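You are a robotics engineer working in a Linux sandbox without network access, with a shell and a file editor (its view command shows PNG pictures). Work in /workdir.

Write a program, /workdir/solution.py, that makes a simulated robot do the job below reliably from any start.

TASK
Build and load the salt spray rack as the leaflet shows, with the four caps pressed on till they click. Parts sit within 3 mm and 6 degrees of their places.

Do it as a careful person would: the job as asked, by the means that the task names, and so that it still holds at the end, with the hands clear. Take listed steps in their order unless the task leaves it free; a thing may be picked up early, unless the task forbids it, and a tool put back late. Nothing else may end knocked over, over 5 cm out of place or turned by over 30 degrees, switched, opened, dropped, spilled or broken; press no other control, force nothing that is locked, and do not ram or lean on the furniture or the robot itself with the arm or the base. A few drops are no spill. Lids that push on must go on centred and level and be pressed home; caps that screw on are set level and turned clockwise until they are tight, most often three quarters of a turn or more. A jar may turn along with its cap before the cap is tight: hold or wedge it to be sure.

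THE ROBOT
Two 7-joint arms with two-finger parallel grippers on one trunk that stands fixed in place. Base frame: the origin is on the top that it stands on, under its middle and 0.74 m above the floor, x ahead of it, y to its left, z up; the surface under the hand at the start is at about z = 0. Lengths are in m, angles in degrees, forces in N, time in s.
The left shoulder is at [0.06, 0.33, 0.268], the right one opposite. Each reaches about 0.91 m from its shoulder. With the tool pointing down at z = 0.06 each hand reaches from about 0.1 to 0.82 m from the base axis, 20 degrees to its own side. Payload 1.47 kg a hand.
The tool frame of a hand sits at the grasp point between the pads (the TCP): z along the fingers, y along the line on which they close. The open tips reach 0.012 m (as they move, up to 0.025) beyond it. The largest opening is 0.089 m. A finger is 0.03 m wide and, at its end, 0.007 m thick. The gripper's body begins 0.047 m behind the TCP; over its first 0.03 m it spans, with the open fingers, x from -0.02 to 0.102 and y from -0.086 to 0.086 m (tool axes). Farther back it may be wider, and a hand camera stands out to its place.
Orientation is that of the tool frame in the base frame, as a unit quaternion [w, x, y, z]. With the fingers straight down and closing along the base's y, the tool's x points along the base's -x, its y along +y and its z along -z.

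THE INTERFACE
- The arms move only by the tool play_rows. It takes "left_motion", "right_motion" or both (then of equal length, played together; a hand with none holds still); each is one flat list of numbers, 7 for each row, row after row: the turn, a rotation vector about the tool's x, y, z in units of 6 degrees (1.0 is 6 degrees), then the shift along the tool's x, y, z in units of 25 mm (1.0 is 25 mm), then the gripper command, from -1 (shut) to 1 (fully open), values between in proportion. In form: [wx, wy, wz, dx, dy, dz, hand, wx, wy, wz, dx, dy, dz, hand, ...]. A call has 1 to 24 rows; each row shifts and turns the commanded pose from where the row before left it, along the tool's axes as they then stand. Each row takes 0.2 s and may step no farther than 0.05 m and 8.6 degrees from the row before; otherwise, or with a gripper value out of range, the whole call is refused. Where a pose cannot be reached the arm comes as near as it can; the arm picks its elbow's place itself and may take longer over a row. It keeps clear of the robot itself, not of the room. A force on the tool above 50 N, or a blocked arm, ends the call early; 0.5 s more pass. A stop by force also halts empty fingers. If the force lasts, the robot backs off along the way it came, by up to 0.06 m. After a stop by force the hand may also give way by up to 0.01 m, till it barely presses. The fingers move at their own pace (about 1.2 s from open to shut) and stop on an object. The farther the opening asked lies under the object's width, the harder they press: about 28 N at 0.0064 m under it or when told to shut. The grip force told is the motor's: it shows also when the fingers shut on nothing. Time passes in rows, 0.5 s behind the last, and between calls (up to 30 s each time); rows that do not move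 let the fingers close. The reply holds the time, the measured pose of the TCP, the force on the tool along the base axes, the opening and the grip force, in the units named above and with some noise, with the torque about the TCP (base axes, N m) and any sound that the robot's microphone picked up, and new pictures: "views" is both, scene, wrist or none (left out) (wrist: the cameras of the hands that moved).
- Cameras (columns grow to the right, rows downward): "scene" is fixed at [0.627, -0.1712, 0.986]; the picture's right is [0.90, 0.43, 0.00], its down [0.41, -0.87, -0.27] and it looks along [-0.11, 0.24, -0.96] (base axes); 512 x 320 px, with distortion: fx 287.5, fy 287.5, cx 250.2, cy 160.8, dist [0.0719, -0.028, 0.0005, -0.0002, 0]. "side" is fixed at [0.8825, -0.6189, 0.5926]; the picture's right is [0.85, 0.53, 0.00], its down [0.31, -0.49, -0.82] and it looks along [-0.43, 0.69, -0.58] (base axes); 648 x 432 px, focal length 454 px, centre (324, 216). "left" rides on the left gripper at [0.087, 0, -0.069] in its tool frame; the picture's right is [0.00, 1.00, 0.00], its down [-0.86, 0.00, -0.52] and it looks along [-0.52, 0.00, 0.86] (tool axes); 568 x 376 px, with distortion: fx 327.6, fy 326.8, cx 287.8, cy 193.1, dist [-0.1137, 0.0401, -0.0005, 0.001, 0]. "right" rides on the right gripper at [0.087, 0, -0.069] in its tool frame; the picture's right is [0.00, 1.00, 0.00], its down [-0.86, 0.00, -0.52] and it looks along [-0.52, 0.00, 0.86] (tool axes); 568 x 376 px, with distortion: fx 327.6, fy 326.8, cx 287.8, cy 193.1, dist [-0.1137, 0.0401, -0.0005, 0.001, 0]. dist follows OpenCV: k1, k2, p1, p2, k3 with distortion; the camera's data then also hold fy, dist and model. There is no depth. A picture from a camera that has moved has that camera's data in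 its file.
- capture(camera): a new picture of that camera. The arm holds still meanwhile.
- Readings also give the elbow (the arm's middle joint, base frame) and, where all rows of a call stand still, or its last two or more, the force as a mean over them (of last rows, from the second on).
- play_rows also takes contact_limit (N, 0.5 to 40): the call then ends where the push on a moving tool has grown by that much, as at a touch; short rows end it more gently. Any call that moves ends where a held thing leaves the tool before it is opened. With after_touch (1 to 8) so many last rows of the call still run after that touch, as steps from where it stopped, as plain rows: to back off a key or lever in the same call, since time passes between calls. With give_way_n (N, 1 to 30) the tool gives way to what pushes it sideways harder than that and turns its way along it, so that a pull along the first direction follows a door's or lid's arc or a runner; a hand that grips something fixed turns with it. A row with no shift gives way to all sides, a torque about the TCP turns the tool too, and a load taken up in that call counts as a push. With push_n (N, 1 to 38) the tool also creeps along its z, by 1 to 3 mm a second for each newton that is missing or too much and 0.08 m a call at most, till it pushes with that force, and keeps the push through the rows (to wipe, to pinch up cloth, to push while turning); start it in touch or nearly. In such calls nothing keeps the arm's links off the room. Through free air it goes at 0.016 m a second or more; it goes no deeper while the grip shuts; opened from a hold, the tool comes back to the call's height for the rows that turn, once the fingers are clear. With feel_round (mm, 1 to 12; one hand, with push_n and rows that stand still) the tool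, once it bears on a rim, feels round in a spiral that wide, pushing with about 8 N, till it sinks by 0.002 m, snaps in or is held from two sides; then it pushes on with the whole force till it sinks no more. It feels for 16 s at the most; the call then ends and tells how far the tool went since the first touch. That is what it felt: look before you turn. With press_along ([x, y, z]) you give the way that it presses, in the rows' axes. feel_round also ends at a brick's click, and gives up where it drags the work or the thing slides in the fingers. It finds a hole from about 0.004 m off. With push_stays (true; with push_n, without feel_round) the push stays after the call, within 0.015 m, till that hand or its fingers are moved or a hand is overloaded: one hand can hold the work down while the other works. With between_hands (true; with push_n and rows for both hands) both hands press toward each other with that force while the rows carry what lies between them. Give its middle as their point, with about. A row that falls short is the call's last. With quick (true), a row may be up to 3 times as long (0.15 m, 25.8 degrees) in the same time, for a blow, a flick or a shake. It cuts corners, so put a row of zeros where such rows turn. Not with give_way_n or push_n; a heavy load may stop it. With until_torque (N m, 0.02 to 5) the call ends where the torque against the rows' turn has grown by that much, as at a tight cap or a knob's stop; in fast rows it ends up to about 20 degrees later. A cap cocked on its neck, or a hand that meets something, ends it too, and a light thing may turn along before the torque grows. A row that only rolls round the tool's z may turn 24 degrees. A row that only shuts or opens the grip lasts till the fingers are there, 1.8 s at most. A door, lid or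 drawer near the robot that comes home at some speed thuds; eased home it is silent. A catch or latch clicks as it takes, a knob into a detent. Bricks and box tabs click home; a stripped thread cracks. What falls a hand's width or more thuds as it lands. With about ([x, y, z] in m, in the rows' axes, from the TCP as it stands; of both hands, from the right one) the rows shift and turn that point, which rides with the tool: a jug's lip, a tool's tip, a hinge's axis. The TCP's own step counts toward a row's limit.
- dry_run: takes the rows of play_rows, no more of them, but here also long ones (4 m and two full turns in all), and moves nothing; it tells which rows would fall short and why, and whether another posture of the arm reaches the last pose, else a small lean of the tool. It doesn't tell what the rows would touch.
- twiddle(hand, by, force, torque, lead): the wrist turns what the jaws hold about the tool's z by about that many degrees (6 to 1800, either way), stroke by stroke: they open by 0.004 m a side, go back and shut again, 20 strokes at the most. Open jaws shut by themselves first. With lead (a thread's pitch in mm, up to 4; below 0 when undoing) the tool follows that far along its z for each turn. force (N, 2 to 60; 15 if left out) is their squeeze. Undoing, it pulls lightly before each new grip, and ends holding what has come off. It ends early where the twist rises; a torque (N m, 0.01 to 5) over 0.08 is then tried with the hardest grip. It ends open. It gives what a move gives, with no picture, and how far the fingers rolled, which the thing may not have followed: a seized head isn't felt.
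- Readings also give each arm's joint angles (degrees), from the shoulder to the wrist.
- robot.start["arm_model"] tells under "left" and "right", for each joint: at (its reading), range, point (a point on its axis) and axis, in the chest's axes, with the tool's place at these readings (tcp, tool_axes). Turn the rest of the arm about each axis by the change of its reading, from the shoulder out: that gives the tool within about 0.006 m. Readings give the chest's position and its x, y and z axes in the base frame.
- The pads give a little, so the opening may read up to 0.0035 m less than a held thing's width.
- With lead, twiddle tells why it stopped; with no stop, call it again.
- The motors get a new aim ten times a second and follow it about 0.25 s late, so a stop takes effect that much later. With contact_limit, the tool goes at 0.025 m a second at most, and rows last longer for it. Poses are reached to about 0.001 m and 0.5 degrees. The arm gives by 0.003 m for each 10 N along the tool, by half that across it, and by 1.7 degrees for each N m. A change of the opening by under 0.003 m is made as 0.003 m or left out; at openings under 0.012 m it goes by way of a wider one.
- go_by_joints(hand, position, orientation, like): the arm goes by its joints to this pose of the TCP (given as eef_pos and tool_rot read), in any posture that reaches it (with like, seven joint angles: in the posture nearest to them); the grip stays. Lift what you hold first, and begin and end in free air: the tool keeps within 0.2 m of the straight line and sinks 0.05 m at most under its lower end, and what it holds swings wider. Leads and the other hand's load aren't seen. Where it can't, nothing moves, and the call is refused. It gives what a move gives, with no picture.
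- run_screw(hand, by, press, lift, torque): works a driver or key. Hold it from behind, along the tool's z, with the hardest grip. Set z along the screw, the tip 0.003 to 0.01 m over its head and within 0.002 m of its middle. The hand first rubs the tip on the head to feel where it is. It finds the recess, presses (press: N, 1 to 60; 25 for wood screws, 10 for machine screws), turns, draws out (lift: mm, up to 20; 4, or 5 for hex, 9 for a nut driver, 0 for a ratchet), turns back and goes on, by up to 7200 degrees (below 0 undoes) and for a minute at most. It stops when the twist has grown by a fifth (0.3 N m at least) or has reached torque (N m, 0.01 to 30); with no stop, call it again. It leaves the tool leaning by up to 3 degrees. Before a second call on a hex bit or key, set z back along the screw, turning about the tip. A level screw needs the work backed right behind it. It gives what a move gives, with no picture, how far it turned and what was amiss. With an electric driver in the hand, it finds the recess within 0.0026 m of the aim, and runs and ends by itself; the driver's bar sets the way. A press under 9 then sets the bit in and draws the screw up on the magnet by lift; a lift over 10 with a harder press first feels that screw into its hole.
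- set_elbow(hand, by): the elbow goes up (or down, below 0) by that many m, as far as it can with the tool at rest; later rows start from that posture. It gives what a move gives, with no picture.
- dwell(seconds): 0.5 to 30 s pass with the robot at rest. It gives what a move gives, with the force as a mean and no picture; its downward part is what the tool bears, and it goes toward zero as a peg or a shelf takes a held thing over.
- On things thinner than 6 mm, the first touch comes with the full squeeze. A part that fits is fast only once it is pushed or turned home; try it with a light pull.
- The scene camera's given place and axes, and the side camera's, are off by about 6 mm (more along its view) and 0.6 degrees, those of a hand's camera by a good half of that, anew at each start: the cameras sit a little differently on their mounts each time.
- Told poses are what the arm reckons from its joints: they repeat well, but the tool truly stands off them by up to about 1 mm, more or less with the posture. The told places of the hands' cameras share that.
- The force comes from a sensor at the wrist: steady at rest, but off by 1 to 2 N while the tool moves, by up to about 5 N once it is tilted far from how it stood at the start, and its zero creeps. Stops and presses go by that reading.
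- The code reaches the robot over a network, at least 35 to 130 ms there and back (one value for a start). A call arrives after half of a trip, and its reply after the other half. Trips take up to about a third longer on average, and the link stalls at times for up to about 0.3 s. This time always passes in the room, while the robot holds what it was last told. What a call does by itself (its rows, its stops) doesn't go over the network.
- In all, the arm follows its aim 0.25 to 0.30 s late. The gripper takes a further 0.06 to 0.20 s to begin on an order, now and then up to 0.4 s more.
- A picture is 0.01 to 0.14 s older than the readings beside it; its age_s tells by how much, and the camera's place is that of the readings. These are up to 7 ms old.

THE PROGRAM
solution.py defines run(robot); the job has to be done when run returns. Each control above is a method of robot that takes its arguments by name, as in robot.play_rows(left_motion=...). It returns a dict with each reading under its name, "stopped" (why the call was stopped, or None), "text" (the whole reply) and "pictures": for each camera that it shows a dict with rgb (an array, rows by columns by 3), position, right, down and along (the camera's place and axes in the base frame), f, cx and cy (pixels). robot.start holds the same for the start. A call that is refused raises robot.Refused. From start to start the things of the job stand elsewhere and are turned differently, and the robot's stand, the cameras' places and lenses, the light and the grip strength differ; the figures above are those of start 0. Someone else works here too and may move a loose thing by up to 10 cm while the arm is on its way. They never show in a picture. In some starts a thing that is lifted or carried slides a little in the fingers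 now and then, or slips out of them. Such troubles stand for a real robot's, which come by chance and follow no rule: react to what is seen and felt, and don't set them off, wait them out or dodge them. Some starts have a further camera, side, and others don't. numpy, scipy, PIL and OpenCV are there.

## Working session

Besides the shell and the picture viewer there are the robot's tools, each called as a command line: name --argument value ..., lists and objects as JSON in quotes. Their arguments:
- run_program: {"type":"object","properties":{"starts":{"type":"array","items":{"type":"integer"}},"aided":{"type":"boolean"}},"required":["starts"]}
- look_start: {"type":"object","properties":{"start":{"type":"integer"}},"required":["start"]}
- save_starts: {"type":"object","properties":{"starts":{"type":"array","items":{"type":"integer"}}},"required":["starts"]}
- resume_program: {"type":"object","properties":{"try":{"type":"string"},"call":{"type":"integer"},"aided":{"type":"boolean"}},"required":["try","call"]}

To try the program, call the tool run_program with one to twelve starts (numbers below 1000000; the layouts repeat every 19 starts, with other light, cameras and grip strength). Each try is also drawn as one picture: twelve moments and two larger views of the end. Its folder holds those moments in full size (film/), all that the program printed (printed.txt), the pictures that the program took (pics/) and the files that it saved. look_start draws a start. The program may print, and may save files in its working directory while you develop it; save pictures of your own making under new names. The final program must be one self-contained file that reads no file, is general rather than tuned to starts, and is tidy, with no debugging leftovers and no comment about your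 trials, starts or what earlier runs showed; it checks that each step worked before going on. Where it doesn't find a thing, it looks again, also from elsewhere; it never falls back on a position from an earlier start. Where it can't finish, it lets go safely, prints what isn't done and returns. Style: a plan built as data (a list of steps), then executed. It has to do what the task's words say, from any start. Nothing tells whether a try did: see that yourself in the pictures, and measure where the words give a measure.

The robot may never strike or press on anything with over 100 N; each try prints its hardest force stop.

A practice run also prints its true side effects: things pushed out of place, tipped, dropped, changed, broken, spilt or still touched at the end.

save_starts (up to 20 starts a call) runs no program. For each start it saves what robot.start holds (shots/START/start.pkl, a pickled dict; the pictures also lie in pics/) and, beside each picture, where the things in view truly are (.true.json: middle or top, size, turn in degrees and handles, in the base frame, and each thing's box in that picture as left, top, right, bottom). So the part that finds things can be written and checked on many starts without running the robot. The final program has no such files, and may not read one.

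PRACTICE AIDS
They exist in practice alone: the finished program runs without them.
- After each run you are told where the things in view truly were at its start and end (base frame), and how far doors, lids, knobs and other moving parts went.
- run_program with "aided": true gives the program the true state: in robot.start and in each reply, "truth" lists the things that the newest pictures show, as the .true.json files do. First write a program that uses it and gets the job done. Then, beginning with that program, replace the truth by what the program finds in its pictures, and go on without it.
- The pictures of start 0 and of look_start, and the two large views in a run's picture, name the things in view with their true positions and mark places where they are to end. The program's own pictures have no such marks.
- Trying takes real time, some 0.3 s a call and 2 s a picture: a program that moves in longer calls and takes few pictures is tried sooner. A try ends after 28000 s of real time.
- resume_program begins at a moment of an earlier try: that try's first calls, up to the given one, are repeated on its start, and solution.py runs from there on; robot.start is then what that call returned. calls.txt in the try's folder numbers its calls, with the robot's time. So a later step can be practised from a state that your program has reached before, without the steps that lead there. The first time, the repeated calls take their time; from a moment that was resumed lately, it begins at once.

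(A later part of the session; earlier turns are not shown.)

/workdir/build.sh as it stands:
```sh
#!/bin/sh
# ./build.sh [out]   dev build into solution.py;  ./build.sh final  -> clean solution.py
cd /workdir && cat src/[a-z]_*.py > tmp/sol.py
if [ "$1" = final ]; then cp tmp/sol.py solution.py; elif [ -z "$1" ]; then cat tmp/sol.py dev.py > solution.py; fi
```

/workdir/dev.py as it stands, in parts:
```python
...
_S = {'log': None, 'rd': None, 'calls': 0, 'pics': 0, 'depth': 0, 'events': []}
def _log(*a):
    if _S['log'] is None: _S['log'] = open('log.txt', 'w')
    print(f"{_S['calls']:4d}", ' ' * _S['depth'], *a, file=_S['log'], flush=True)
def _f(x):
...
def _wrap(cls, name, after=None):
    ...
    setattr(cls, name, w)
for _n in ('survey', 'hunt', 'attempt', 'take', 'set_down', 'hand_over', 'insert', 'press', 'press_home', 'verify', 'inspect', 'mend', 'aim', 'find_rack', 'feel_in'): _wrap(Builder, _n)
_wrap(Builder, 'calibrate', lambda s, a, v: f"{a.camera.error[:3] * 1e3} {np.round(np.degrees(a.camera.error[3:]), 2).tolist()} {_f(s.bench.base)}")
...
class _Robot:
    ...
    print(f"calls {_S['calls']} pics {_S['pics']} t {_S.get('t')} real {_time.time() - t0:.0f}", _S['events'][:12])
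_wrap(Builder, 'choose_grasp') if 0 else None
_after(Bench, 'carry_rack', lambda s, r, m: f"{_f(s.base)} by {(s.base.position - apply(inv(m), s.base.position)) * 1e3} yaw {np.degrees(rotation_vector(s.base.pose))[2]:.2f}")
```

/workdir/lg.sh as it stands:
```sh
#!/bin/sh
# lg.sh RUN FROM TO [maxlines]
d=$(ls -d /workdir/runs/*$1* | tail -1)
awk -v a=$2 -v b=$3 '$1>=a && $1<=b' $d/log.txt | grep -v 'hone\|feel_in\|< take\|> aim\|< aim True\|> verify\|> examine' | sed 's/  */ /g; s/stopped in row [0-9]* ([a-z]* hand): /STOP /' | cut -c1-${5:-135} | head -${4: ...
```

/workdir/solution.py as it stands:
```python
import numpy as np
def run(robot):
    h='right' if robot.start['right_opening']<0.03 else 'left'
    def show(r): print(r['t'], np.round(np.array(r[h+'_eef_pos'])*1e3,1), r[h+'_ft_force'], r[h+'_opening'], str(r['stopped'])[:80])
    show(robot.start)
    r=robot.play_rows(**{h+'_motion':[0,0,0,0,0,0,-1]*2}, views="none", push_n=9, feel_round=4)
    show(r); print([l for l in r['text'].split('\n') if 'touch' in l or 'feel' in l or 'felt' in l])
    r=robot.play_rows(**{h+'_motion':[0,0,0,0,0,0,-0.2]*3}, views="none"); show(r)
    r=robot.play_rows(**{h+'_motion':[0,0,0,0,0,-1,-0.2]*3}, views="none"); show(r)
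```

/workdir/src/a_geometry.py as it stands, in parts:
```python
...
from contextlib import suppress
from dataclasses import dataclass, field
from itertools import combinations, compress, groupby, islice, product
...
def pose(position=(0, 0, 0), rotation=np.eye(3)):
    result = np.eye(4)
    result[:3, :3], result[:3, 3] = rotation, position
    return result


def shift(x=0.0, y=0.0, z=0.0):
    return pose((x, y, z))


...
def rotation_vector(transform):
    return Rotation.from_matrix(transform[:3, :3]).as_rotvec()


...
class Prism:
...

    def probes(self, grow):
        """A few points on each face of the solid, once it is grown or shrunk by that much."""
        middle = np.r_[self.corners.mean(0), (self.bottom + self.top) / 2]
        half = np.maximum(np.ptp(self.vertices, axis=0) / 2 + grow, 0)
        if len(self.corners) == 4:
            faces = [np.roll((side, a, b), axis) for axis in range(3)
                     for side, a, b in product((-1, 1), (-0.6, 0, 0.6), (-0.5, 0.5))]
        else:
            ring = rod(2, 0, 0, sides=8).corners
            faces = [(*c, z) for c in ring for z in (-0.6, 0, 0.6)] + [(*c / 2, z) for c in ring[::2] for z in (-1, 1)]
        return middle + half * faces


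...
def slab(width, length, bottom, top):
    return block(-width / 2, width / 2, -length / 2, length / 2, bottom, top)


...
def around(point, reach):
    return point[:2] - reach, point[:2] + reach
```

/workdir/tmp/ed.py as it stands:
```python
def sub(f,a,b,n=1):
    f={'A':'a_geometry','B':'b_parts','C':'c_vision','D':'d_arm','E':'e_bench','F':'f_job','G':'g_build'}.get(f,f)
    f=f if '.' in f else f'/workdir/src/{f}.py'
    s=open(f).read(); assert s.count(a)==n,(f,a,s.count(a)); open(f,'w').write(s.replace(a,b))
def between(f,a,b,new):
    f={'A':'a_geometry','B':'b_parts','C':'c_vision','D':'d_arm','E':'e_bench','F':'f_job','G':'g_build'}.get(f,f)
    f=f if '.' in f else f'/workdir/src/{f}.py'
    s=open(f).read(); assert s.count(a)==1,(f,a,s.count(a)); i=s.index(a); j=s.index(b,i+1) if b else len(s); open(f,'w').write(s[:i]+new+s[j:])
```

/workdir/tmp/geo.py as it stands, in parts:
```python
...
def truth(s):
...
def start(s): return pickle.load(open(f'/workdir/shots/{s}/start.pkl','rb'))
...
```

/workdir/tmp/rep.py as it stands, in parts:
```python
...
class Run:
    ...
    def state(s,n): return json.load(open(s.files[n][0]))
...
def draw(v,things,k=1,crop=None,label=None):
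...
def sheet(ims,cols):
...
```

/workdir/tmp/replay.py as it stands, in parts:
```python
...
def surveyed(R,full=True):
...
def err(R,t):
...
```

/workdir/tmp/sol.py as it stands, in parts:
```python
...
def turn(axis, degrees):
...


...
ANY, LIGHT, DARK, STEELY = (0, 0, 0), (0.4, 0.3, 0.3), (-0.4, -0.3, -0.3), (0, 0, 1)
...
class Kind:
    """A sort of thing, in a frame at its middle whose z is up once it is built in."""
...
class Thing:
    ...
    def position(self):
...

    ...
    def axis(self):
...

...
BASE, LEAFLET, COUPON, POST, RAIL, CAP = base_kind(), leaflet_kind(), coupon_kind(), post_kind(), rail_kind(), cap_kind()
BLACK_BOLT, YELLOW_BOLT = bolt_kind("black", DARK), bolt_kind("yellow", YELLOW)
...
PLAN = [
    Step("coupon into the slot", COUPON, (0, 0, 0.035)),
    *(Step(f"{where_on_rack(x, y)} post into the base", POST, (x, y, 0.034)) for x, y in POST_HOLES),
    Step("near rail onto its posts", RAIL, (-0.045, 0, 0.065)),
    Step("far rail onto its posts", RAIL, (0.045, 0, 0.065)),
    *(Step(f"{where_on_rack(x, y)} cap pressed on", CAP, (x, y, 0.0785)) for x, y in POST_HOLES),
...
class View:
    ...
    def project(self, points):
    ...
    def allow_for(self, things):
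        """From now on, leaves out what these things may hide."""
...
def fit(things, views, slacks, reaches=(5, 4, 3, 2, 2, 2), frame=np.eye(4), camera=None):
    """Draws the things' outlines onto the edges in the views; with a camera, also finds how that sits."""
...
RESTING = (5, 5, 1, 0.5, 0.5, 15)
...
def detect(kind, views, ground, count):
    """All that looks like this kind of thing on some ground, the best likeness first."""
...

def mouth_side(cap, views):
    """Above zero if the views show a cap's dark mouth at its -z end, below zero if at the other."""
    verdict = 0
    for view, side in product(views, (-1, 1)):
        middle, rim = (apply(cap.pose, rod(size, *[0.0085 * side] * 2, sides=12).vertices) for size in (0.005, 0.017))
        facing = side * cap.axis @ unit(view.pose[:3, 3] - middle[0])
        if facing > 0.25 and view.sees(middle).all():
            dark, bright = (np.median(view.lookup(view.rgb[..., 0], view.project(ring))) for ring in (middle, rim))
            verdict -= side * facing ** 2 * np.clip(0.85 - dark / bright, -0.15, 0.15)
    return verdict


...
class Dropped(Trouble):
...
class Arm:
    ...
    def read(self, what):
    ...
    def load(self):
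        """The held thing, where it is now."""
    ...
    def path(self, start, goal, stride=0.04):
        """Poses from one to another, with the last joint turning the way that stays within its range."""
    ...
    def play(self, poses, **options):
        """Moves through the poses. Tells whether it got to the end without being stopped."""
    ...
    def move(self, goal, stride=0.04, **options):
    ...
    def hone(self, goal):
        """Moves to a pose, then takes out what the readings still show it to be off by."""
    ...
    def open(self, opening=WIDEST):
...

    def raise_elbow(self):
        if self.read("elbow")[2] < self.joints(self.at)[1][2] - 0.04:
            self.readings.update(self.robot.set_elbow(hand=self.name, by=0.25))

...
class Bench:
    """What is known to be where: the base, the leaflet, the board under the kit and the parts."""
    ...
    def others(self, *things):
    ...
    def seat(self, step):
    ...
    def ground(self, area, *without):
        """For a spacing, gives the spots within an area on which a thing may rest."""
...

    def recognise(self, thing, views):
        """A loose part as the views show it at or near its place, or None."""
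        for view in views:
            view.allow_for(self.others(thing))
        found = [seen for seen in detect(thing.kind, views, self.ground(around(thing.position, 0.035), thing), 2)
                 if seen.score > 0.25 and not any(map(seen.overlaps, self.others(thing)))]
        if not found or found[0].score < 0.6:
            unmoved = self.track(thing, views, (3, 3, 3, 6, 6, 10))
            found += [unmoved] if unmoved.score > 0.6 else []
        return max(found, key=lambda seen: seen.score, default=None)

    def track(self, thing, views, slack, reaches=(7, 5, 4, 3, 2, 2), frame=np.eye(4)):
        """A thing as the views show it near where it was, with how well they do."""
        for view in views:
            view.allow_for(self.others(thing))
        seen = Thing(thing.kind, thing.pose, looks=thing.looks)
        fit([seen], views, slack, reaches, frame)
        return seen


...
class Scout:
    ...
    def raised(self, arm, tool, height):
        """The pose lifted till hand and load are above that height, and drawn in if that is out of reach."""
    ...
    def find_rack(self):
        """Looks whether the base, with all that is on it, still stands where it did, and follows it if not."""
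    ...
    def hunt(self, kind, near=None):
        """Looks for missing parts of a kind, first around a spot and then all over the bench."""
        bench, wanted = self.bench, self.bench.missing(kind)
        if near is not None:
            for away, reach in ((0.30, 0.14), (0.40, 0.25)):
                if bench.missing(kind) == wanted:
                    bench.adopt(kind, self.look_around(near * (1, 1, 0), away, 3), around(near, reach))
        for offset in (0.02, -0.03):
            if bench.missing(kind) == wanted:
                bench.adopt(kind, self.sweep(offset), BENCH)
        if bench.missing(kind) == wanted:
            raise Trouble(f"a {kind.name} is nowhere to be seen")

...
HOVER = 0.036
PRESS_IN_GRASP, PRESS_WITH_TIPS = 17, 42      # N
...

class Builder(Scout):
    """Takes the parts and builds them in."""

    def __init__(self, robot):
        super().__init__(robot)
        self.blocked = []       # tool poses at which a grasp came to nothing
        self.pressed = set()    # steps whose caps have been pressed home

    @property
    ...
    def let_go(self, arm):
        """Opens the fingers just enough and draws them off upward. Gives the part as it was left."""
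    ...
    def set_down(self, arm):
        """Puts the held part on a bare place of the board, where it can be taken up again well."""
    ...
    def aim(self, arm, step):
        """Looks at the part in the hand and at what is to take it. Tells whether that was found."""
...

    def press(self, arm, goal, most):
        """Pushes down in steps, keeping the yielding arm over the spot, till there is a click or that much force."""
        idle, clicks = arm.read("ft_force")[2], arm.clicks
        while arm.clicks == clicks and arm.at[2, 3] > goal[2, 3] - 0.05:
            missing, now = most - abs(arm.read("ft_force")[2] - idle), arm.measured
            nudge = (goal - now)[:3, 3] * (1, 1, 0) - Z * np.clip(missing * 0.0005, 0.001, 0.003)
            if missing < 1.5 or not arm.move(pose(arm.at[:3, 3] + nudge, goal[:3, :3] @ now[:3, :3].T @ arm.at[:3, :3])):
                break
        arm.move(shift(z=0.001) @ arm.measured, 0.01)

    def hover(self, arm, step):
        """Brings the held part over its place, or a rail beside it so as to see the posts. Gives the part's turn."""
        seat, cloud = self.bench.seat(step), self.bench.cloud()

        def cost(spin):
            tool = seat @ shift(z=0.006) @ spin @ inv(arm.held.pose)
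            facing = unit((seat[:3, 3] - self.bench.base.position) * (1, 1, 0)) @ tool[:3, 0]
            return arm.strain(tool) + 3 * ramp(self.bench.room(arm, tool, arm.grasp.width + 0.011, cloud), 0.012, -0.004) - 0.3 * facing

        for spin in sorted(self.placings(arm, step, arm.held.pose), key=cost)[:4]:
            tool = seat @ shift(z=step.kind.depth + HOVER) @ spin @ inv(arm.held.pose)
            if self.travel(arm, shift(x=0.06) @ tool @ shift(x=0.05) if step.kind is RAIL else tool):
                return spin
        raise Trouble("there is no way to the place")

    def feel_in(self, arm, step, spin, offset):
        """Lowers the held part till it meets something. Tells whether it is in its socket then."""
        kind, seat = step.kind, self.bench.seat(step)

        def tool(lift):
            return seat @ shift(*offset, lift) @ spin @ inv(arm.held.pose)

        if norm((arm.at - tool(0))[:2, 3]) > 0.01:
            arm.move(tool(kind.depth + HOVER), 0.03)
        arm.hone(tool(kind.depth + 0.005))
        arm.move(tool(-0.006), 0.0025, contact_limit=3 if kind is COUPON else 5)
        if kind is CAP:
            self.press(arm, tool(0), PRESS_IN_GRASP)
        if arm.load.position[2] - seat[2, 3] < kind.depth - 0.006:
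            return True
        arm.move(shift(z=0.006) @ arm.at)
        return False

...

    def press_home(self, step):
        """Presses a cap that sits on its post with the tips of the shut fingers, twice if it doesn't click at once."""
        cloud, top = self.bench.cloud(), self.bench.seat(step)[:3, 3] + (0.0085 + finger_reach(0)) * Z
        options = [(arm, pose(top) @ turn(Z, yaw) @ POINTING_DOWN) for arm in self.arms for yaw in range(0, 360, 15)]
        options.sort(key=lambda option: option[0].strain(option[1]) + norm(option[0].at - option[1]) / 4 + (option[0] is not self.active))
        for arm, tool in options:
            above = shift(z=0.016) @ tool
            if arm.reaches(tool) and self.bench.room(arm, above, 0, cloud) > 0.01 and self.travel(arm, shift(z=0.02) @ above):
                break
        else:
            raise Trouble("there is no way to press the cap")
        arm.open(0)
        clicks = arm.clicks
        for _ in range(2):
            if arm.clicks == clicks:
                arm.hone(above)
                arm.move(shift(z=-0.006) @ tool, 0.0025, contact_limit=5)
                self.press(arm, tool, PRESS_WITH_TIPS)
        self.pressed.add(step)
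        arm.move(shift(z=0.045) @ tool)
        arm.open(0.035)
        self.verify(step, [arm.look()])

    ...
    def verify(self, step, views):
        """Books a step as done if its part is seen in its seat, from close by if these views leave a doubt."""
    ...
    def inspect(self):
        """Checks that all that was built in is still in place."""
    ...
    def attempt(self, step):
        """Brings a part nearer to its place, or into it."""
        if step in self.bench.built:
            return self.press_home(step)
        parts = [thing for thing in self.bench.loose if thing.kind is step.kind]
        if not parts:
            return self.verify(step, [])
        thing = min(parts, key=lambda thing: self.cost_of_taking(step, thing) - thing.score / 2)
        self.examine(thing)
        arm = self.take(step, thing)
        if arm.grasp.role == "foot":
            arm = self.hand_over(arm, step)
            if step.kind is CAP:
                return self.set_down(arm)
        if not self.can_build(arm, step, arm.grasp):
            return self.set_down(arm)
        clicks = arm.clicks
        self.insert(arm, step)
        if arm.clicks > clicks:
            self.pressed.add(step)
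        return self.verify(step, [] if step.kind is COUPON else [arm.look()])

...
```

```bash
cd /workdir && cat > tmp/e3.py <<'EOF'
import sys; sys.path.insert(0,'tmp')
from ed import *
sub('D','''    def raise_elbow(self):''','''    def feel_round(self):
        self.play([self.at] * 2, push_n=9, feel_round=4)
        self.at = self.measured

    def raise_elbow(self):''')
between('G','def probes(','class Builder','''SLOT_TRIES = [(0,), (0, -0.0012, 0.0012, -0.0024, 0.0024), (0, -0.0036, 0.0036, -0.0048, 0.0048)]


''')
sub('G','# N\n\n\nSLOT','# N\nSLOT')
between('G','    def press(','    def hover(','''    def press(self, arm, most):
        """Pushes down in steps, keeping the yielding arm over the spot, till there is a click or that much force."""
        spot, idle, clicks = arm.measured, arm.read("ft_force")[2], arm.clicks
        while arm.clicks == clicks and arm.at[2, 3] > spot[2, 3] - 0.05:
            missing, now = most - abs(arm.read("ft_force")[2] - idle), arm.measured
            nudge = (spot - now)[:3, 3] * (1, 1, 0) - Z * np.clip(missing * 0.0005, 0.001, 0.003)
            if missing < 1.5 or not arm.move(pose(arm.at[:3, 3] + nudge, spot[:3, :3] @ now[:3, :3].T @ arm.at[:3, :3])):
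                break
        arm.move(shift(z=0.001) @ arm.measured, 0.01)

''')
between('G','    def feel_in(','    def press_home(','''    def lower(self, arm, step):
        """Lowers the held part till it bears on something. Tells whether it is in its socket then."""
        kind, level = step.kind, self.bench.seat(step)[2, 3]
        arm.move(shift(z=level - arm.load.position[2] - 0.006) @ arm.at, 0.0025, contact_limit=3 if kind is COUPON else 6)
        if kind is CAP:
            self.press(arm, PRESS_IN_GRASP)
        return arm.load.position[2] - level < kind.depth - 0.006

    def feel_in(self, arm, step, spin, offset):
        """Tries the held part in its socket, and feels round for that if need be. Tells whether it went in."""
        def tool(lift):
            return self.bench.seat(step) @ shift(0, offset, step.kind.depth + lift) @ spin @ inv(arm.held.pose)

        if norm((arm.at - tool(0))[:2, 3]) > 0.01:
            arm.move(tool(HOVER), 0.03)
        if arm.move(tool(0.005), contact_limit=6):
            arm.hone(tool(0.005))
            if self.lower(arm, step):
                return True
            if step.kind is not COUPON:
                arm.feel_round()
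                if self.lower(arm, step):
                    return True
        arm.move(shift(z=0.008) @ arm.at)
        return False

    def insert(self, arm, step):
        """Feels the held part into its place, with a fresh look after each round of tries. Tells whether it went in."""
        for offsets in SLOT_TRIES:
            spin = self.hover(arm, step)
            if not self.aim(arm, step):
                self.find_rack()
                spin = self.hover(arm, step)
                self.aim(arm, step)
            if any(self.feel_in(arm, step, spin, offset) for offset in (offsets if step.kind is COUPON else (0,))):
                return True
        return False

''')
sub('G','self.press(arm, tool, PRESS_WITH_TIPS)','self.press(arm, PRESS_WITH_TIPS)')
sub('G','''        self.insert(arm, step)
        if arm.clicks > clicks:
''','''        if not self.insert(arm, step):
            self.set_down(arm)
            self.inspect()
            return self.verify(step, [])
        self.let_go(arm)
        if arm.clicks > clicks:
''')
sub('F','''        bench, wanted = self.bench, self.bench.missing(kind)
        if near is not None:
''','''        bench, wanted = self.bench, self.bench.missing(kind)
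        if wanted <= 0:
            return
        if near is not None:
''')
between('E','    def recognise(','    def track(','''    def recognise(self, thing, views):
        """A loose part as the views show it at or near its place, or None."""
        for view in views:
            view.allow_for(self.others(thing))
        found = [seen for seen in detect(thing.kind, views, self.ground(around(thing.position, 0.035), thing), 2)
                 if seen.score > 0.25 and not any(map(seen.overlaps, self.others(thing)))]
        unmoved = Thing(thing.kind, thing.pose, looks=thing.looks)
        if not found or found[0].score < 0.6:
            fit([unmoved], views, (3, 3, 3, 6, 6, 10), (7, 5, 4, 3, 2, 2))
            found += [unmoved] if unmoved.score > 0.6 else []
        best = max(found, key=lambda seen: seen.score, default=None)
        return best and slid(best, views)

''')
sub('C','''def mouth_side(''','''def slid(thing, views):
    """The best fit of a thing within a few mm along its length, where a single fit may catch on a wrong end."""
    lengthwise = np.eye(3)[np.ptp(thing.kind.vertices, axis=0).argmax() if abs(thing.axis[2]) < 0.5 else 1]
    tries = [Thing(thing.kind, thing.pose @ pose(by * lengthwise), looks=thing.looks) for by in (0, -0.003, 0.003, -0.006, 0.006)]
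    for seen in tries:
        fit([seen], views, RESTING, (4, 3, 2, 2))
    best = max(tries, key=lambda seen: seen.score)
    return replace(best, score=thing.score) if best.score > tries[0].score + 0.02 else thing


def mouth_side(''')
sub('A','import dataclass, field','import dataclass, field, replace')
sub('dev.py',"'feel_in'): _wrap","'feel_in', 'lower'): _wrap")
EOF
python3 tmp/e3.py && ./build.sh && cat > tmp/t15.py <<'EOF'
from replay import *
for d in ('010_start73','010_start70','010_start60','010_start78','009_start57','009_start58','009_start59','009_start63'):
    R=Run(d); L=open(R.d+'/log.txt').read().split('\n')
    i=[k for k,l in enumerate(L) if '> examine coupon' in l][0]; j=[k for k,l in enumerate(L) if '< examine coupon' in l or '> take coupon' in l][0]
    a,b_=int(L[i].split()[0]),int(L[j].split()[0])
    vs=[R.view(n) for n in sorted(R.files) if a<n<=b_]
    b=S.Bench(); th=vs[0].things; b.base,b.leaflet=th[0],th[1]; b.loose=th[2:]
    b.mat=S.Thing(S.Kind('b',S.ANY,[S.slab(.3,.8,-1,1)]),S.pose(b.base.position*(1,1,0)+(.05,0,0)))
    c=[t for t in b.loose if t.kind is S.COUPON][0]; c.looks=S.COUPON.rests[0].looks
    sl=S.slid; S.slid=lambda t,v:t; r0=b.recognise(c,vs); S.slid=sl; r=b.recognise(c,vs)
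    print(d,len(vs),err(R,c),err(R,r0),round(r0.score,2),err(R,r),round(r.score,2),np.degrees(S.rotation_vector(r.pose)))
EOF
cd tmp && OMP_NUM_THREADS=1 python3 t15.py
```

```text
010_start73 2 [-0.5  0.4  0.2] [-0.1  5.1  0.6] 0.79 [-0.1  0.2  0.5] 0.79 [0.1 0.1 0.2]
010_start70 2 [-1.2  1.  -0.7] [-0.6  0.4 -0.4] 0.96 [-0.6  0.4 -0.4] 0.96 [0.1 0.1 0.3]
010_start60 2 [-0.1  0.6 -0.2] [-0.2 -0.2  0.2] 0.87 [-0.2 -0.2  0.2] 0.87 [0.2 0.1 0.2]
010_start78 2 [-0.1  0.2 -0.6] [ 0.2  0.1 -0.3] 0.96 [ 0.2  0.1 -0.3] 0.96 [ 0.2 -0.2  0.3]
009_start57 2 [ 0.5 -0.8  0.6] [ 0.2 -0.9  2.5] 0.86 [ 0.2 -0.9  2.5] 0.86 [0.1 0.  0.1]
009_start58 2 [-0.6 -2.1 -0.9] [-0.4 -0.3  2. ] 0.82 [-0.4 -0.3  2. ] 0.82 [ 0.1 -0.3 -0.2]
009_start59 2 [-0.3 -0.3  1.3] [-0.  -0.2  2.6] 0.86 [-0.  -0.2  2.6] 0.86 [-0.1 -0.2  0.2]
009_start63 2 [-1.3  1.4 -0.2] [-1.   0.9 -0.1] 0.95 [-1.   0.9 -0.1] 0.95 [0.2 0.2 0.4]
```

```bash
cd /workdir && python3 - <<'EOF'
import sys; sys.path.insert(0,'tmp')
from ed import *
sub('dev.py',"_wrap(Builder, 'choose_grasp') if 0 else None\n","")
open('dev.py','a').write('''

# ---- saved states, resuming and injected drops
import pickle as _pk
_K = {k.name: k for k in (BASE, LEAFLET, COUPON, POST, RAIL, CAP, BLACK_BOLT, YELLOW_BOLT)}
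def _dump(b):
    B = b.bench; T = lambda t: (t.kind.name, t.pose, t.score, bool(t.looks))
    return dict(base=T(B.base), leaflet=T(B.leaflet), loose=[T(t) for t in B.loose], built=[PLAN.index(s) for s in B.built],
                mat=(np.ptp(B.mat.kind.vertices, axis=0)[:2], B.mat.pose), clutter=B.clutter, pressed=[PLAN.index(s) for s in b.pressed],
                arms=[(a.camera.error, a.camera.gains, a.mount, a.shoulder, a.asked) for a in b.arms], active=b.arms.index(b.active))
def _restore(b, d):
    B = b.bench; T = lambda t: Thing(_K[t[0]], t[1], t[2], COUPON.rests[0].looks if t[3] else None)
    B.base, B.leaflet, B.loose, B.clutter = T(d['base']), T(d['leaflet']), [T(t) for t in d['loose']], d['clutter']
    B.built = {PLAN[i]: Thing(PLAN[i].kind, B.seat(PLAN[i])) for i in d['built']}
    B.mat = Thing(Kind('board', ANY, [slab(*d['mat'][0], -1, 1)]), d['mat'][1]); b.pressed = {PLAN[i] for i in d['pressed']}
    for a, s in zip(b.arms, d['arms']): a.camera.error, a.camera.gains, a.mount, a.shoulder, a.asked = s
    b.active = b.arms[d['active']]
_advance = Builder.advance
class _Enough(Exception): pass
def _advance2(self):
    if not any(a.held for a in self.arms): _pk.dump(_dump(self), open(f"b_{_S['calls']:04d}.pkl", 'wb'))
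    if len(self.undone) <= globals().get('UNTIL', -1): raise _Enough()
    return _advance(self)
Builder.advance = _advance2
if 'RESUME' in globals():
    def _survey(self, offset): _restore(self, _pk.load(open(RESUME, 'rb')))
    Builder.survey = _survey
    _rinit = _Robot.__init__
    def _rinit2(self, r):
        _rinit(self, r); self.start = {**_pk.load(open('/workdir/shots/0/start.pkl', 'rb')), **{k: v for k, v in r.start.items() if k != 'pictures'}}
        _S['calls'] = CALL
    _Robot.__init__ = _rinit2
# DROPS = {kind name: [(share of the way to the place, ...)]}: the fingers are opened on the way
if 'DROPS' in globals():
    _hover = Builder.hover
    def _hover2(self, arm, step):
        todo = DROPS.get(PLAN.index(step))
        if todo:
            how = todo.pop(0)
            if how is not None:
                share, tilt = how
                up = self.raised(arm, arm.at, 0.135); arm.move(up)
                goal = up[:3, 3].copy(); goal[:2] += share * (self.bench.seat(step)[:2, 3] - goal[:2])
                arm.move(pose(goal, up[:3, :3]) @ turn(Y, tilt))
                arm.asked = arm.grasp.width + 0.02; _log('INJECTED DROP', _f(arm.load))
                held, arm.held = arm.held, None; arm.play([arm.at]); arm.held = held
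                raise Dropped('injected')
        return _hover(self, arm, step)
    Builder.hover = _hover2
''')
EOF
cat > build.sh <<'EOF'
#!/bin/sh
# ./build.sh            dev build into solution.py ;  ./build.sh dev 'PY'  with extra python settings (RESUME, CALL, UNTIL, DROPS)
# ./build.sh final      clean solution.py ;  ./build.sh x  only tmp/sol.py
cd /workdir && cat src/[a-z]_*.py > tmp/sol.py
if [ "$1" = final ]; then cp tmp/sol.py solution.py; elif [ -z "$1" ] || [ "$1" = dev ]; then (cat tmp/sol.py; echo; echo "$2"; cat dev.py) > solution.py; fi
EOF
cat > tmp/mkresume.py <<'EOF'
"""state for a resume of an old run: mkresume.py RUN CALL nbuilt"""
from replay import *
R=Run(sys.argv[1]); call=int(sys.argv[2]); nb=int(sys.argv[3]); b=surveyed(R); B=b.bench
n=min(k for k in R.files if k>call); m=R.state(n); th=m['things']; T=lambda t:(t[0],np.array(t[1]),.8,t[0]=='coupon')
arms=[]
for h in ('right','left'):
    m2=R.state([k for k in R.files if h in R.files[k][1]][-1]); a=b.arms[h=='left']
    arms.append((np.array(m2['error']),np.float32(m2['gains']),np.array(m2['mount']),a.shoulder,.04))
d=dict(base=T(th[0]),leaflet=T(th[1]),loose=[T(t) for t in th[2:len(th)-nb]],built=list(range(nb)),mat=(np.ptp(B.mat.kind.vertices,axis=0)[:2],B.mat.pose),clutter=B.clutter,pressed=[],arms=arms,active=0)
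print([t[0] for t in d['loose']]); pickle.dump(d,open(f'{R.d}/b_{call:04d}.pkl','wb'))
EOF
for r in 60 78 73 70; do grep -m1 'attempt near right cap' runs/010_start$r/log.txt; done
```

```text
 392  > attempt near right cap pressed on
 322  > attempt near right cap pressed on
 346  > attempt near right cap pressed on
 348  > attempt near right cap pressed on
```

```bash
cd /workdir && ./build.sh x && cd tmp && (OMP_NUM_THREADS=1 python3 mkresume.py 010_start60 392 7 & OMP_NUM_THREADS=1 python3 mkresume.py 010_start78 322 7; wait) && (OMP_NUM_THREADS=1 python3 mkresume.py 010_start73 346 7 & OMP_NUM_THREADS=1 python3 mkresume.py 010_start70 348 7; wait); cd .. && ./build.sh dev "RESUME='/workdir/runs/010_start60/b_0392.pkl'; CALL=392"
```

```text
['yellow bolt', 'yellow bolt', 'black bolt', 'black bolt', 'cap', 'cap', 'cap', 'cap']
['yellow bolt', 'yellow bolt', 'black bolt', 'black bolt', 'cap', 'cap', 'cap', 'cap']
['yellow bolt', 'yellow bolt', 'black bolt', 'black bolt', 'cap', 'cap', 'cap', 'cap']
['yellow bolt', 'yellow bolt', 'black bolt', 'black bolt', 'cap', 'cap', 'cap', 'cap']
```

resume_program --try "010_start60" --call 392

```text
start 60: the program ran to its end; ended at 1182 s after 497 calls; force stops 0; side effects: none; picture: runs/014_start60/film.png
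truly, at the start (base frame, m): steel coupon middle [0.345, 0.25, 0.045], turned 90.0 degrees; rack post middle [0.355, -0.23, 0.058], turned 90.0 degrees; rack post middle [0.355, -0.295, 0.058], turned 90.0 degrees; rack post middle [0.425, -0.23, 0.058], turned 90.0 degrees; rack post middle [0.425, -0.295, 0.058], turned 90.0 degrees; hanging rail middle [0.503, -0.05, 0.023], turned 90.0 degrees; yellow zinc specimen bolt middle [0.425, 0.13, 0.04], turned 90.0 degrees; black oxide specimen bolt middle [0.278, 0.263, 0.03], turned 173.0 degrees; hanging rail middle [0.565, -0.05, 0.023], turned 90.0 degrees; yellow zinc specimen bolt middle [0.618, 0.115, 0.03], turned -56.0 degrees; black oxide specimen bolt middle [0.452, 0.248, 0.04], turned -38.0 degrees; post cap middle [0.609, -0.246, 0.009], turned -12.0 degrees; post cap middle [0.614, -0.153, 0.009], turned -40.0 degrees; post cap middle [0.218, -0.353, 0.009], turned -162.0 degrees; post cap middle [0.613, -0.371, 0.011], turned 91.0 degrees; salt spray rack leaflet middle [0.193, -0.06, 0.133], turned 89.0 degrees
truly, at the end (base frame, m): steel coupon middle [0.388, -0.051, 0.069], turned 90.0 degrees; rack post middle [0.345, -0.145, 0.068], turned 92.0 degrees; rack post middle [0.345, 0.045, 0.068], turned 159.0 degrees; rack post middle [0.435, -0.145, 0.068], turned 98.0 degrees; rack post middle [0.435, 0.045, 0.068], turned -164.0 degrees; hanging rail middle [0.345, -0.049, 0.099], turned 90.0 degrees; yellow zinc specimen bolt middle [0.425, 0.13, 0.04], turned 90.0 degrees; black oxide specimen bolt middle [0.278, 0.263, 0.03], turned 173.0 degrees; hanging rail middle [0.435, -0.05, 0.099], turned 90.0 degrees; yellow zinc specimen bolt middle [0.618, 0.115, 0.03], turned -56.0 degrees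; black oxide specimen bolt middle [0.452, 0.248, 0.04], turned -38.0 degrees; post cap middle [0.435, -0.145, 0.113], turned -43.0 degrees; post cap middle [0.345, -0.145, 0.113], turned -97.0 degrees; post cap middle [0.345, 0.045, 0.113], turned -73.0 degrees; post cap middle [0.613, -0.371, 0.011], turned 91.0 degrees; blue t-shirt middle [0.238, -0.522, 0.044], its own corners (two of the hem, then the upper outer ends) [[0.23, -0.428, 0.003], [0.256, -0.532, 0.002], [0.109, -0.441, 0.012], [0.297, -0.453, 0.001]], the middle of its top edge [0.206, -0.632, 0.005], 12% lying open
Not done (the cap has moved): far left cap pressed on; black bolt into the near rail; yellow bolt into the near rail; yellow bolt into the far rail; black bolt into the far rail
calls 889 pics 71 t 1181.7 real 970 ['464:the fingers did not get hold of the cap', '477:there is no way to the cap', '495:there is no way to the cap', '613:the fingers did not get hold of the cap', '634:the cap has moved', '662:the fingers did not get hold of the cap', '688:the fingers did not get hold of the cap', '716:the fingers did not get hold of the cap', '744:the fingers did not get hold of the cap', '764:the cap has moved', '791:the fingers did not get hold of the cap', '818:the fingers did not get hold of the cap']
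```

```bash
cd /workdir; ./lg.sh 014_start60 405 665 125 120 | grep -v 'track cap\|carry_rack\|> mend\|> lower'
```

```text
 408 . r [ 614.1 -152.5 32.3] F [0.4, 0.7, 0.1] w 0.0376 
 410 close_on True right top/0 w21.6 F27.5 off[0.4 0.7 0.5] tw21
 411 > insert right near right cap pressed on
 416 . r [ 346.4 -144.9 152.2] F [0.2, 0.7, 0.1] w 0.0216 
 421 . r [ 345.9 -144.4 137.8] F [0.0, 0.4, 0.4] w 0.0216 STOP the force on the to
 421 > press right 17
 422 . r [ 346.8 -144.4 137.6] F [-0.8, -0.3, 6.1] w 0.0216 
 423 . r [ 346.6 -144.3 137.4] F [-0.7, -1.0, 11.5] w 0.0216 
 424 . r [ 347.2 -143.3 137.1] F [-0.6, -1.2, 16.7] w 0.0216 
 425 < lower True 
 425 < insert True 
 428 sight near right cap pressed on [v428] cap[ 346.4 -144.1 112.7] t0 s0.94 off [0.1 1. 0.2]
 428 > attempt near right cap pressed on
 428 > press_home near right cap pressed on
 436 . r [ 346.4 -144.4 146.9] F [0.2, 0.6, 0.7] w 0.0 STOP the force on the to
 436 > press right 42
 438 . r [ 348.5 -143.6 146.7] F [-0.9, 0.0, 11.1] w 0.0 
 439 . r [ 347.1 -144.1 146.4] F [-0.7, -0.1, 16.1] w 0.0 
 440 . r [ 346.3 -144.1 145.6] F [-0.4, -0.8, 19.9] w 0.0 snap 
 444 sight near right cap pressed on [v444] cap[ 346.5 -144.9 112.6] t0 s0.96 off [0.1 0.1 0.1]
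 444 > attempt near left cap pressed on
 453 < examine cap[ 608.7 -245.8 8. ] t0 s0.87
 453 > take near left cap pressed on cap[ 608.7 -245.8 8. ] t0 s0.87
 463 . r [ 612.7 -248.6 33.8] F [0.2, 0.4, 0.9] w 0.0384 STOP the force on the to
 464 !! take the fingers did not get hold of the cap
 464 > attempt near left cap pressed on
 473 < examine cap[ 219. -353.1 7.9] t0 s0.98
 473 > take near left cap pressed on cap[ 219. -353.1 7.9] t0 s0.98
 476 dry left hand would fall short: row 12 (row 12: the arm is stretched; short by 0.006 m and 0.0 degrees; another pos
 477 dry left hand would fall short: row 11, 12, 13 (row 11: the arm is stretched; short by 0.015 m and 2.0 degrees; ano
 477 travel NO WAY left P[ 218.9 -353.1 62.3]
 477 !! take there is no way to the cap
 477 > attempt near left cap pressed on
 478 dry left hand would fall short: row 17, 18 (row 17: the arm would meet the other arm; short by 0.037 m and 4.0 degr
 479 dry left hand would fall short: row 16, 17, 18, 19 (row 16: the arm is stretched; short by 0.021 m and 4.0 degrees;
 479 travel NO WAY left P[ 221.4 -353.8 118.7]
 485 dry left hand would fall short: row 3 (row 3: the arm is stretched; short by 0.069 m and 0.0 degrees; another postu
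 485 travel NO WAY left P[420. 500. 360.]
 491 < examine cap[ 218.7 -352.3 6.3] t0 s0.93
 491 > take near left cap pressed on cap[ 218.7 -352.3 6.3] t0 s0.93
 494 dry left hand would fall short: row 12, 13, 14 (row 12: the arm would meet the other arm; short by 0.016 m and 1.0 
 495 dry left hand would fall short: row 11, 12, 13, 14, 15 (row 11: the arm is stretched; short by 0.01 m and 1.0 degre
 495 travel NO WAY left P[ 218.7 -352.2 60.7]
 495 !! take there is no way to the cap
 495 > attempt near left cap pressed on
 506 < examine cap[ 218.9 -352.8 7.6] t0 s0.98
 506 > take near left cap pressed on cap[ 218.9 -352.8 7.6] t0 s0.98
 517 . l [ 218.2 -352.7 31.1] F [-0.3, 0.4, -0.2] w 0.0379 
 519 close_on True left top/0 w22.1 F27.8 off[-0. 0.1 -0.1] tw-33
 520 > insert left near left cap pressed on
 526 . l [343.4 45.9 154.4] F [-0.7, 0.4, -0.3] w 0.0221 
 531 . l [346.1 46.6 145.5] F [-0.8, 0.1, 1.2] w 0.0221 STOP the force on the too
 531 > press left 17
 535 . l [347. 46.3 136.6] F [-1.2, 0.6, 7.7] w 0.0221 
 536 . l [346.3 45.9 135.7] F [-1.4, 0.5, 11.1] w 0.0221 
 537 . l [346.5 45.9 135.2] F [-2.1, 1.0, 15.1] w 0.0216 snap 
 538 < lower True 
 538 < insert True 
 541 sight near left cap pressed on [v541] cap[345.7 45.8 112.6] t0 s0.86 off [ 0.1 -0.3 0.1]
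 541 > attempt far right cap pressed on
 554 < examine cap[ 608.9 -245.9 7.4] t0 s0.82
 554 > take far right cap pressed on cap[ 608.9 -245.9 7.4] t0 s0.82
 564 . r [ 608.6 -245. 32.1] F [0.3, 0.4, 0.7] w 0.0379 
 566 close_on True right top/0 w21.6 F27.5 off[-1.2 0.7 0.9] tw5
 567 > insert right far right cap pressed on
 572 . r [ 437.2 -147.3 152.6] F [0.3, 0.3, 0.5] w 0.0216 
 574 . r [ 438.1 -146.1 146.2] F [0.0, 0.5, 0.8] w 0.0216 STOP the force on the to
 574 > press right 17
 575 . r [ 438.6 -146. 146.3] F [-1.0, 0.5, 6.1] w 0.0216 
 576 . r [ 438.9 -145.9 146. ] F [-1.4, -0.3, 11.0] w 0.0216 
 578 . r [ 438.7 -145.8 137.2] F [-0.1, -0.4, 6.3] w 0.0216 
 579 . r [ 439.2 -145.3 136.9] F [-0.1, -0.2, 11.3] w 0.0216 
 580 . r [ 439.4 -145.2 136.3] F [-0.9, -0.4, 15.8] w 0.0216 
 581 . r [ 438. -146. 136.3] F [-0.4, 0.0, 16.1] w 0.0216 
 582 . r [ 438.2 -146.1 135.7] F [-0.7, 0.4, 17.1] w 0.0216 snap 
 583 < lower True 
 583 < insert True 
 586 sight far right cap pressed on [v586] cap[ 436.2 -145.7 112.7] t0 s0.95 off [-0.5 0. 0.2]
 586 > attempt far left cap pressed on
 601 < examine cap[ 612.9 -372.2 10.4] t87 s0.95
 601 > take far left cap pressed on cap[ 612.9 -372.2 10.4] t87 s0.95
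 612 . r [ 604.9 -371.4 31.8] F [-0.3, 0.5, 1.2] w 0.0379 STOP the force on the to
 613 !! take the fingers did not get hold of the cap
 613 > attempt far left cap pressed on
 629 < examine cap[ 612.9 -371.9 10.3] t89 s0.78
 629 > take far left cap pressed on cap[ 612.9 -371.9 10.3] t89 s0.78
 634 !! take the cap has moved
 634 > attempt far left cap pressed on
 650 < examine cap[ 613.2 -372.1 10.6] t87 s0.79
 650 > take far left cap pressed on cap[ 613.2 -372.1 10.6] t87 s0.79
 661 . r [ 604.7 -373.3 30.6] F [0.3, 0.1, 1.0] w 0.0379 STOP the force on the to
 662 !! take the fingers did not get hold of the cap
 662 > attempt far left cap pressed on
```

```bash
cd /workdir && f() { awk -v a=$2 -v b=$3 '$1>=a && $1<=b' runs/$1/log.txt | sed 's/  */ /g; s/stopped in row.*/STOP/' | cut -c1-140; }; f 014_start60 453 464; f 014_start60 596 613; f 014_start60 629 634; ./lg.sh 014_start60 662 900 300 | grep 'STOP\|examine\|close_on' | head -20; cat > tmp/t16.py <<'EOF'
from rep import *
R=Run('014_start60'); out=[]
for n in (449,453,458,596,601,606):
    n=min(R.files,key=lambda k:abs(k-n)); v=R.view(n); p=(.609,-.246,.009) if n<500 else (.613,-.371,.011)
    c=min([t for t in v.things if t.kind is S.CAP],key=lambda t:np.linalg.norm(t.position-p))
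    out.append(draw(v,[c],2.5,(p,400,340)))
sheet(out,3)
EOF
cd tmp && OMP_NUM_THREADS=1 python3 t16.py
```

```text
 453 < examine cap[ 608.7 -245.8 8. ] t0 s0.87
 453 > take near left cap pressed on cap[ 608.7 -245.8 8. ] t0 s0.87
 458 track cap [v458] d[-0. -0.1 -0.1] r[-0. -0. -0.1] s0.91
 462 hone [-0.2 -0.2 -0.2] [ 0.1 0.3 -0.2]
 463 . r [ 612.7 -248.6 33.8] F [0.2, 0.4, 0.9] w 0.0384 STOP
 464 !! take the fingers did not get hold of the cap
 464 > mend the fingers did not get hold of the cap
 464 > attempt near left cap pressed on
 464 > examine cap[ 218. -353.5 8.2] t0 s0.80
 601 track cap [v590, v595, v601] d[-0. -0.2 0.1] r[-1.8 -2.4 -0.4] s0.85
 601 < examine cap[ 612.9 -372.2 10.4] t87 s0.95
 601 > take far left cap pressed on cap[ 612.9 -372.2 10.4] t87 s0.95
 607 track cap [v607] d[-0.6 0.5 0.1] r[-0. 0. 1.2] s0.95
 611 hone [ 0.1 -0.1 -0.2] [ 0.1 0.1 -0.3]
 612 . r [ 604.9 -371.4 31.8] F [-0.3, 0.5, 1.2] w 0.0379 STOP
 613 !! take the fingers did not get hold of the cap
 613 > mend the fingers did not get hold of the cap
 613 > attempt far left cap pressed on
 613 > examine cap[ 612.3 -371.8 10.5] t87 s0.95
 629 track cap [v618, v624, v629] d[-0.4 0.2 0. ] r[-0.6 -0.9 -4. ] s0.66
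 629 < examine cap[ 612.9 -371.9 10.3] t89 s0.78
 629 > take far left cap pressed on cap[ 612.9 -371.9 10.3] t89 s0.78
 634 track cap [v634] d[ 0.5 -0.1 0. ] r[ 0. -0. -0.1] s0.11
 634 !! take the cap has moved
 634 > mend the cap has moved
 634 > attempt far left cap pressed on
 634 > examine cap[ 612.9 -371.9 10.3] t89 s0.78
 677 < examine cap[ 613.1 -371.7 10.4] t88 s0.91
 687 . r [ 612.8 -370.5 36.1] F [0.6, 0.3, 0.8] w 0.0331 STOP the force on the to
 704 < examine cap[ 613.1 -371.7 10.5] t87 s0.93
 715 . r [ 605.3 -372.4 30.2] F [0.8, 0.5, 0.9] w 0.0379 STOP the force on the to
 732 < examine cap[ 612.6 -371.8 11.4] t86 s0.87
 743 . r [ 585.6 -377.3 43.5] F [0.6, 1.3, 1.6] w 0.0379 STOP the force on the to
 759 < examine cap[ 612.9 -372.1 10.3] t86 s0.62
 779 < examine cap[ 613.3 -371.8 10.2] t87 s0.79
 790 . r [ 605.2 -372.6 30.1] F [0.1, 0.2, 1.0] w 0.0384 STOP the force on the to
 806 < examine cap[ 613. -371.4 9.9] t86 s0.91
 817 . r [ 585.6 -378.5 44.6] F [-0.2, 0.2, 1.1] w 0.0384 STOP the force on the to
 834 < examine cap[ 613. -371.8 10.3] t86 s0.95
 844 . r [ 611.7 -372.1 35.5] F [-0.1, 0.0, 1.8] w 0.0329 STOP the force on the to
 860 < examine cap[ 612.5 -371.5 9.6] t86 s0.64
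 880 < examine cap[ 612.5 -371.8 9.3] t94 s0.74
```

View /workdir/tmp/v.png

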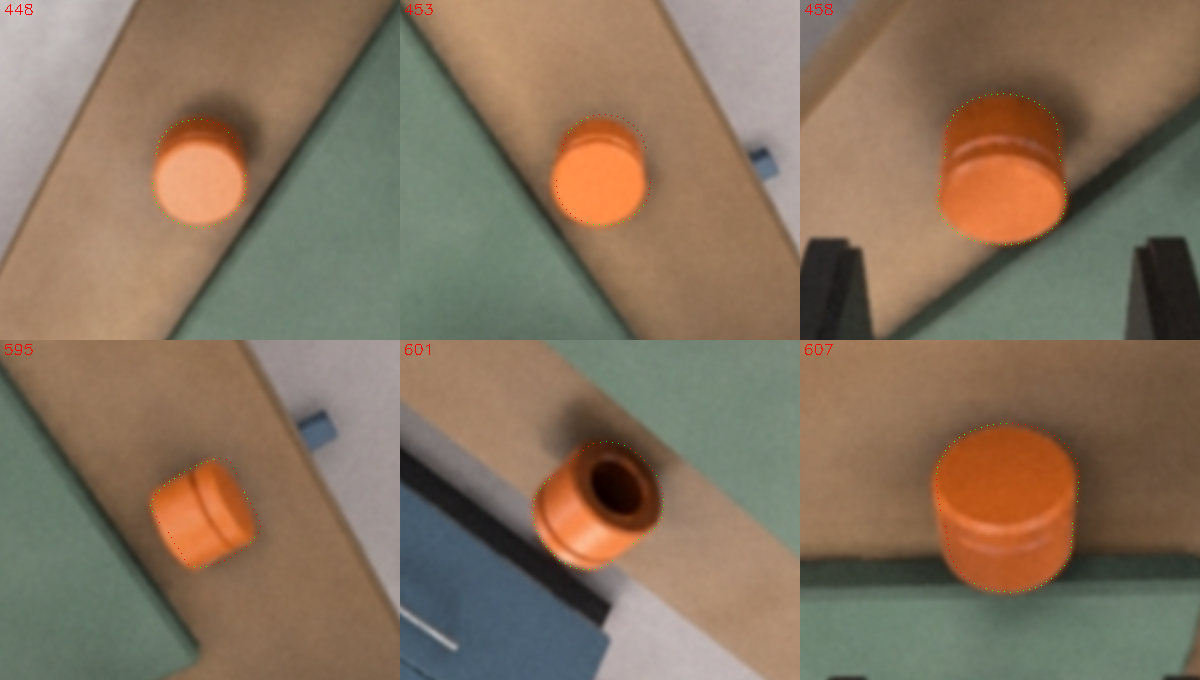

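```bash
cd /workdir && for r in runs/009* runs/010*; do grep chart_mat $r/log.txt | tail -1 | sed 's/  */ /g'; grep '< calibrate' $r/log.txt | tail -1 | sed 's/.*base/   base/'; done; python3 - <<'EOF'
import sys; sys.path.insert(0,'tmp')
from geo import *
for s in range(19):
    T=truth(s); c=[t for t in T if 'coupon' in t['name']][0]['centre']; o=np.array([c[0]+.045,c[1]-.3,0])
    print(s,o[:2].round(2),*[f"{t['name'].split()[-1][0]}({(t['centre'][0]-o[0])*1e3:.0f},{(t['centre'][1]-o[1])*1e3:.0f},{t['centre'][2]*1e3:.0f})" for t in T if ('cap' in t['name'] and t['centre'][2]!=.019) or ('bolt' in t['name'] and abs(t['centre'][2]-.04)>.002)])
EOF
```

```text
 61 chart_mat board[495. -1.5 0. ] t0 s0.00 [ 715. 286. 2000.] clutter 840
   base[439.6   0.3  23.3] t0 s0.82
 61 chart_mat board[495. -52.5 0. ] t0 s0.00 [ 286. 715. 2000.] clutter 1098
   base[440.  -50.3  22.8] t0 s0.55
 61 chart_mat board[493.5 0. 0. ] t0 s0.00 [ 718. 289. 2000.] clutter 696
   base[439.8   0.9  23.6] t0 s0.54
 61 chart_mat board[495. 1.5 0. ] t0 s0.00 [ 715. 286. 2000.] clutter 699
   base[440.2   1.1  21.3] t0 s0.62
 61 chart_mat board[444.9 -50.2 0. ] t0 s0.00 [ 288.7 718.2 2000. ] clutter 447
   base[390.8 -50.   22. ] t0 s0.46
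 62 chart_mat board[ 543. -100.5 0. ] t0 s0.00 [ 721. 286. 2000.] clutter 645
   base[ 489.8 -100.6   22. ] t0 s0.69
 61 chart_mat board[544.5 -99. 0. ] t0 s0.00 [ 283. 718. 2000.] clutter 768
   base[489.9 -99.4  22. ] t0 s0.29
 61 chart_mat board[495. 0. 0.] t0 s0.00 [ 718. 286. 2000.] clutter 684
   base[439.9  -0.1  22. ] t0 s0.41
0 [0.44 0.  ] b(216,204,30) b(-105,240,30) c(235,-273,9)
1 [ 0.44 -0.05] c(236,-263,9)
2 [0.44 0.  ] b(-104,358,10) c(226,-141,9) c(234,115,9)
3 [ 0.39 -0.05] b(-112,313,30) b(228,165,30) c(219,-195,9) c(224,-102,9) c(-171,-303,9) c(223,-321,11)
4 [0.44 0.  ] b(-140,273,30) b(217,187,30) c(223,-300,11) c(243,-90,9)
5 [ 0.44 -0.1 ] b(-120,257,10) b(-87,379,30) c(234,-56,9)
6 [0.44 0.  ] b(-119,314,30) c(231,-122,9)
7 [0.44 0.  ] b(-13,390,10) b(235,7,30) b(213,210,30) c(233,-63,9) c(238,-142,9)
8 [ 0.44 -0.05] b(-111,365,30) b(29,389,10) c(-131,-246,9)
9 [ 0.39 -0.05] b(-116,340,30) c(227,-230,9) c(218,-151,9)
10 [ 0.39 -0.05] b(-106,348,30) b(-25,370,30) c(-142,-256,9) c(229,-3,9)
11 [ 0.44 -0.1 ] b(-91,389,30) b(225,90,30) c(231,-20,9) c(223,-327,9) c(233,-93,9)
12 [ 0.49 -0.05] c(232,101,9)
13 [ 0.49 -0.1 ] c(243,-229,9) c(-111,-266,11)
14 [ 0.49 -0.05] b(-48,382,30) b(225,26,30) c(231,-128,9)
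15 [ 0.39 -0.05] b(-121,263,30) b(-117,330,30) c(-133,-304,9) c(235,-211,9) c(230,-136,9)
16 [ 0.49 -0.1 ] b(229,149,30) b(-27,377,10) c(217,89,9)
17 [ 0.49 -0.15] b(210,203,30) c(238,-312,9)
18 [ 0.39 -0.05] b(211,173,30) c(228,-89,9)
```

```bash
cd /workdir && cat > tmp/t17.py <<'EOF'
from rep import *
def ray(v,u,w):
    p=v.lens; K=np.array([[p['f'],0,p['cx']],[0,p['fy'],p['cy']],[0,0,1]])
    q=cv2.undistortPoints(np.array([[[u,w]]],float),K,np.array(p['dist']))[0,0]; return v.pose[:3,:3]@np.r_[q,1]
R=Run('014_start60'); out=[]
for n in (448,458,595,607):
    v=R.view(n); p=(.60,-.246,.009) if n<500 else (.60,-.371,.011)
    im=np.clip(v.rgb,0,255).astype('u1')[:,:,::-1].copy(); k=2.5; im=cv2.resize(im,None,fx=k,fy=k,interpolation=cv2.INTER_CUBIC)
    for x,z,c in ((.585,.01,(0,0,255)),(.590,.01,(255,0,0)),(.590,0,(255,255,0))):
        for q in v.project(np.array([(x,y,z) for y in np.arange(-.42,-.2,.003)])): cv2.circle(im,tuple(np.int32((q+.5)*k)),1,c,-1)
    for q in v.project(np.array([(x,-.41,.01) for x in np.arange(.5,.6,.003)])): cv2.circle(im,tuple(np.int32((q+.5)*k)),1,(255,0,0),-1)
    q=np.int32(v.project(np.array(p))*k); im=cv2.copyMakeBorder(im,300,300,300,300,0); out.append(im[q[1]+120:q[1]+480,q[0]+50:q[0]+550])
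sheet(out,2)
EOF
cd tmp && OMP_NUM_THREADS=1 python3 t17.py
```

```text
(no output)
```

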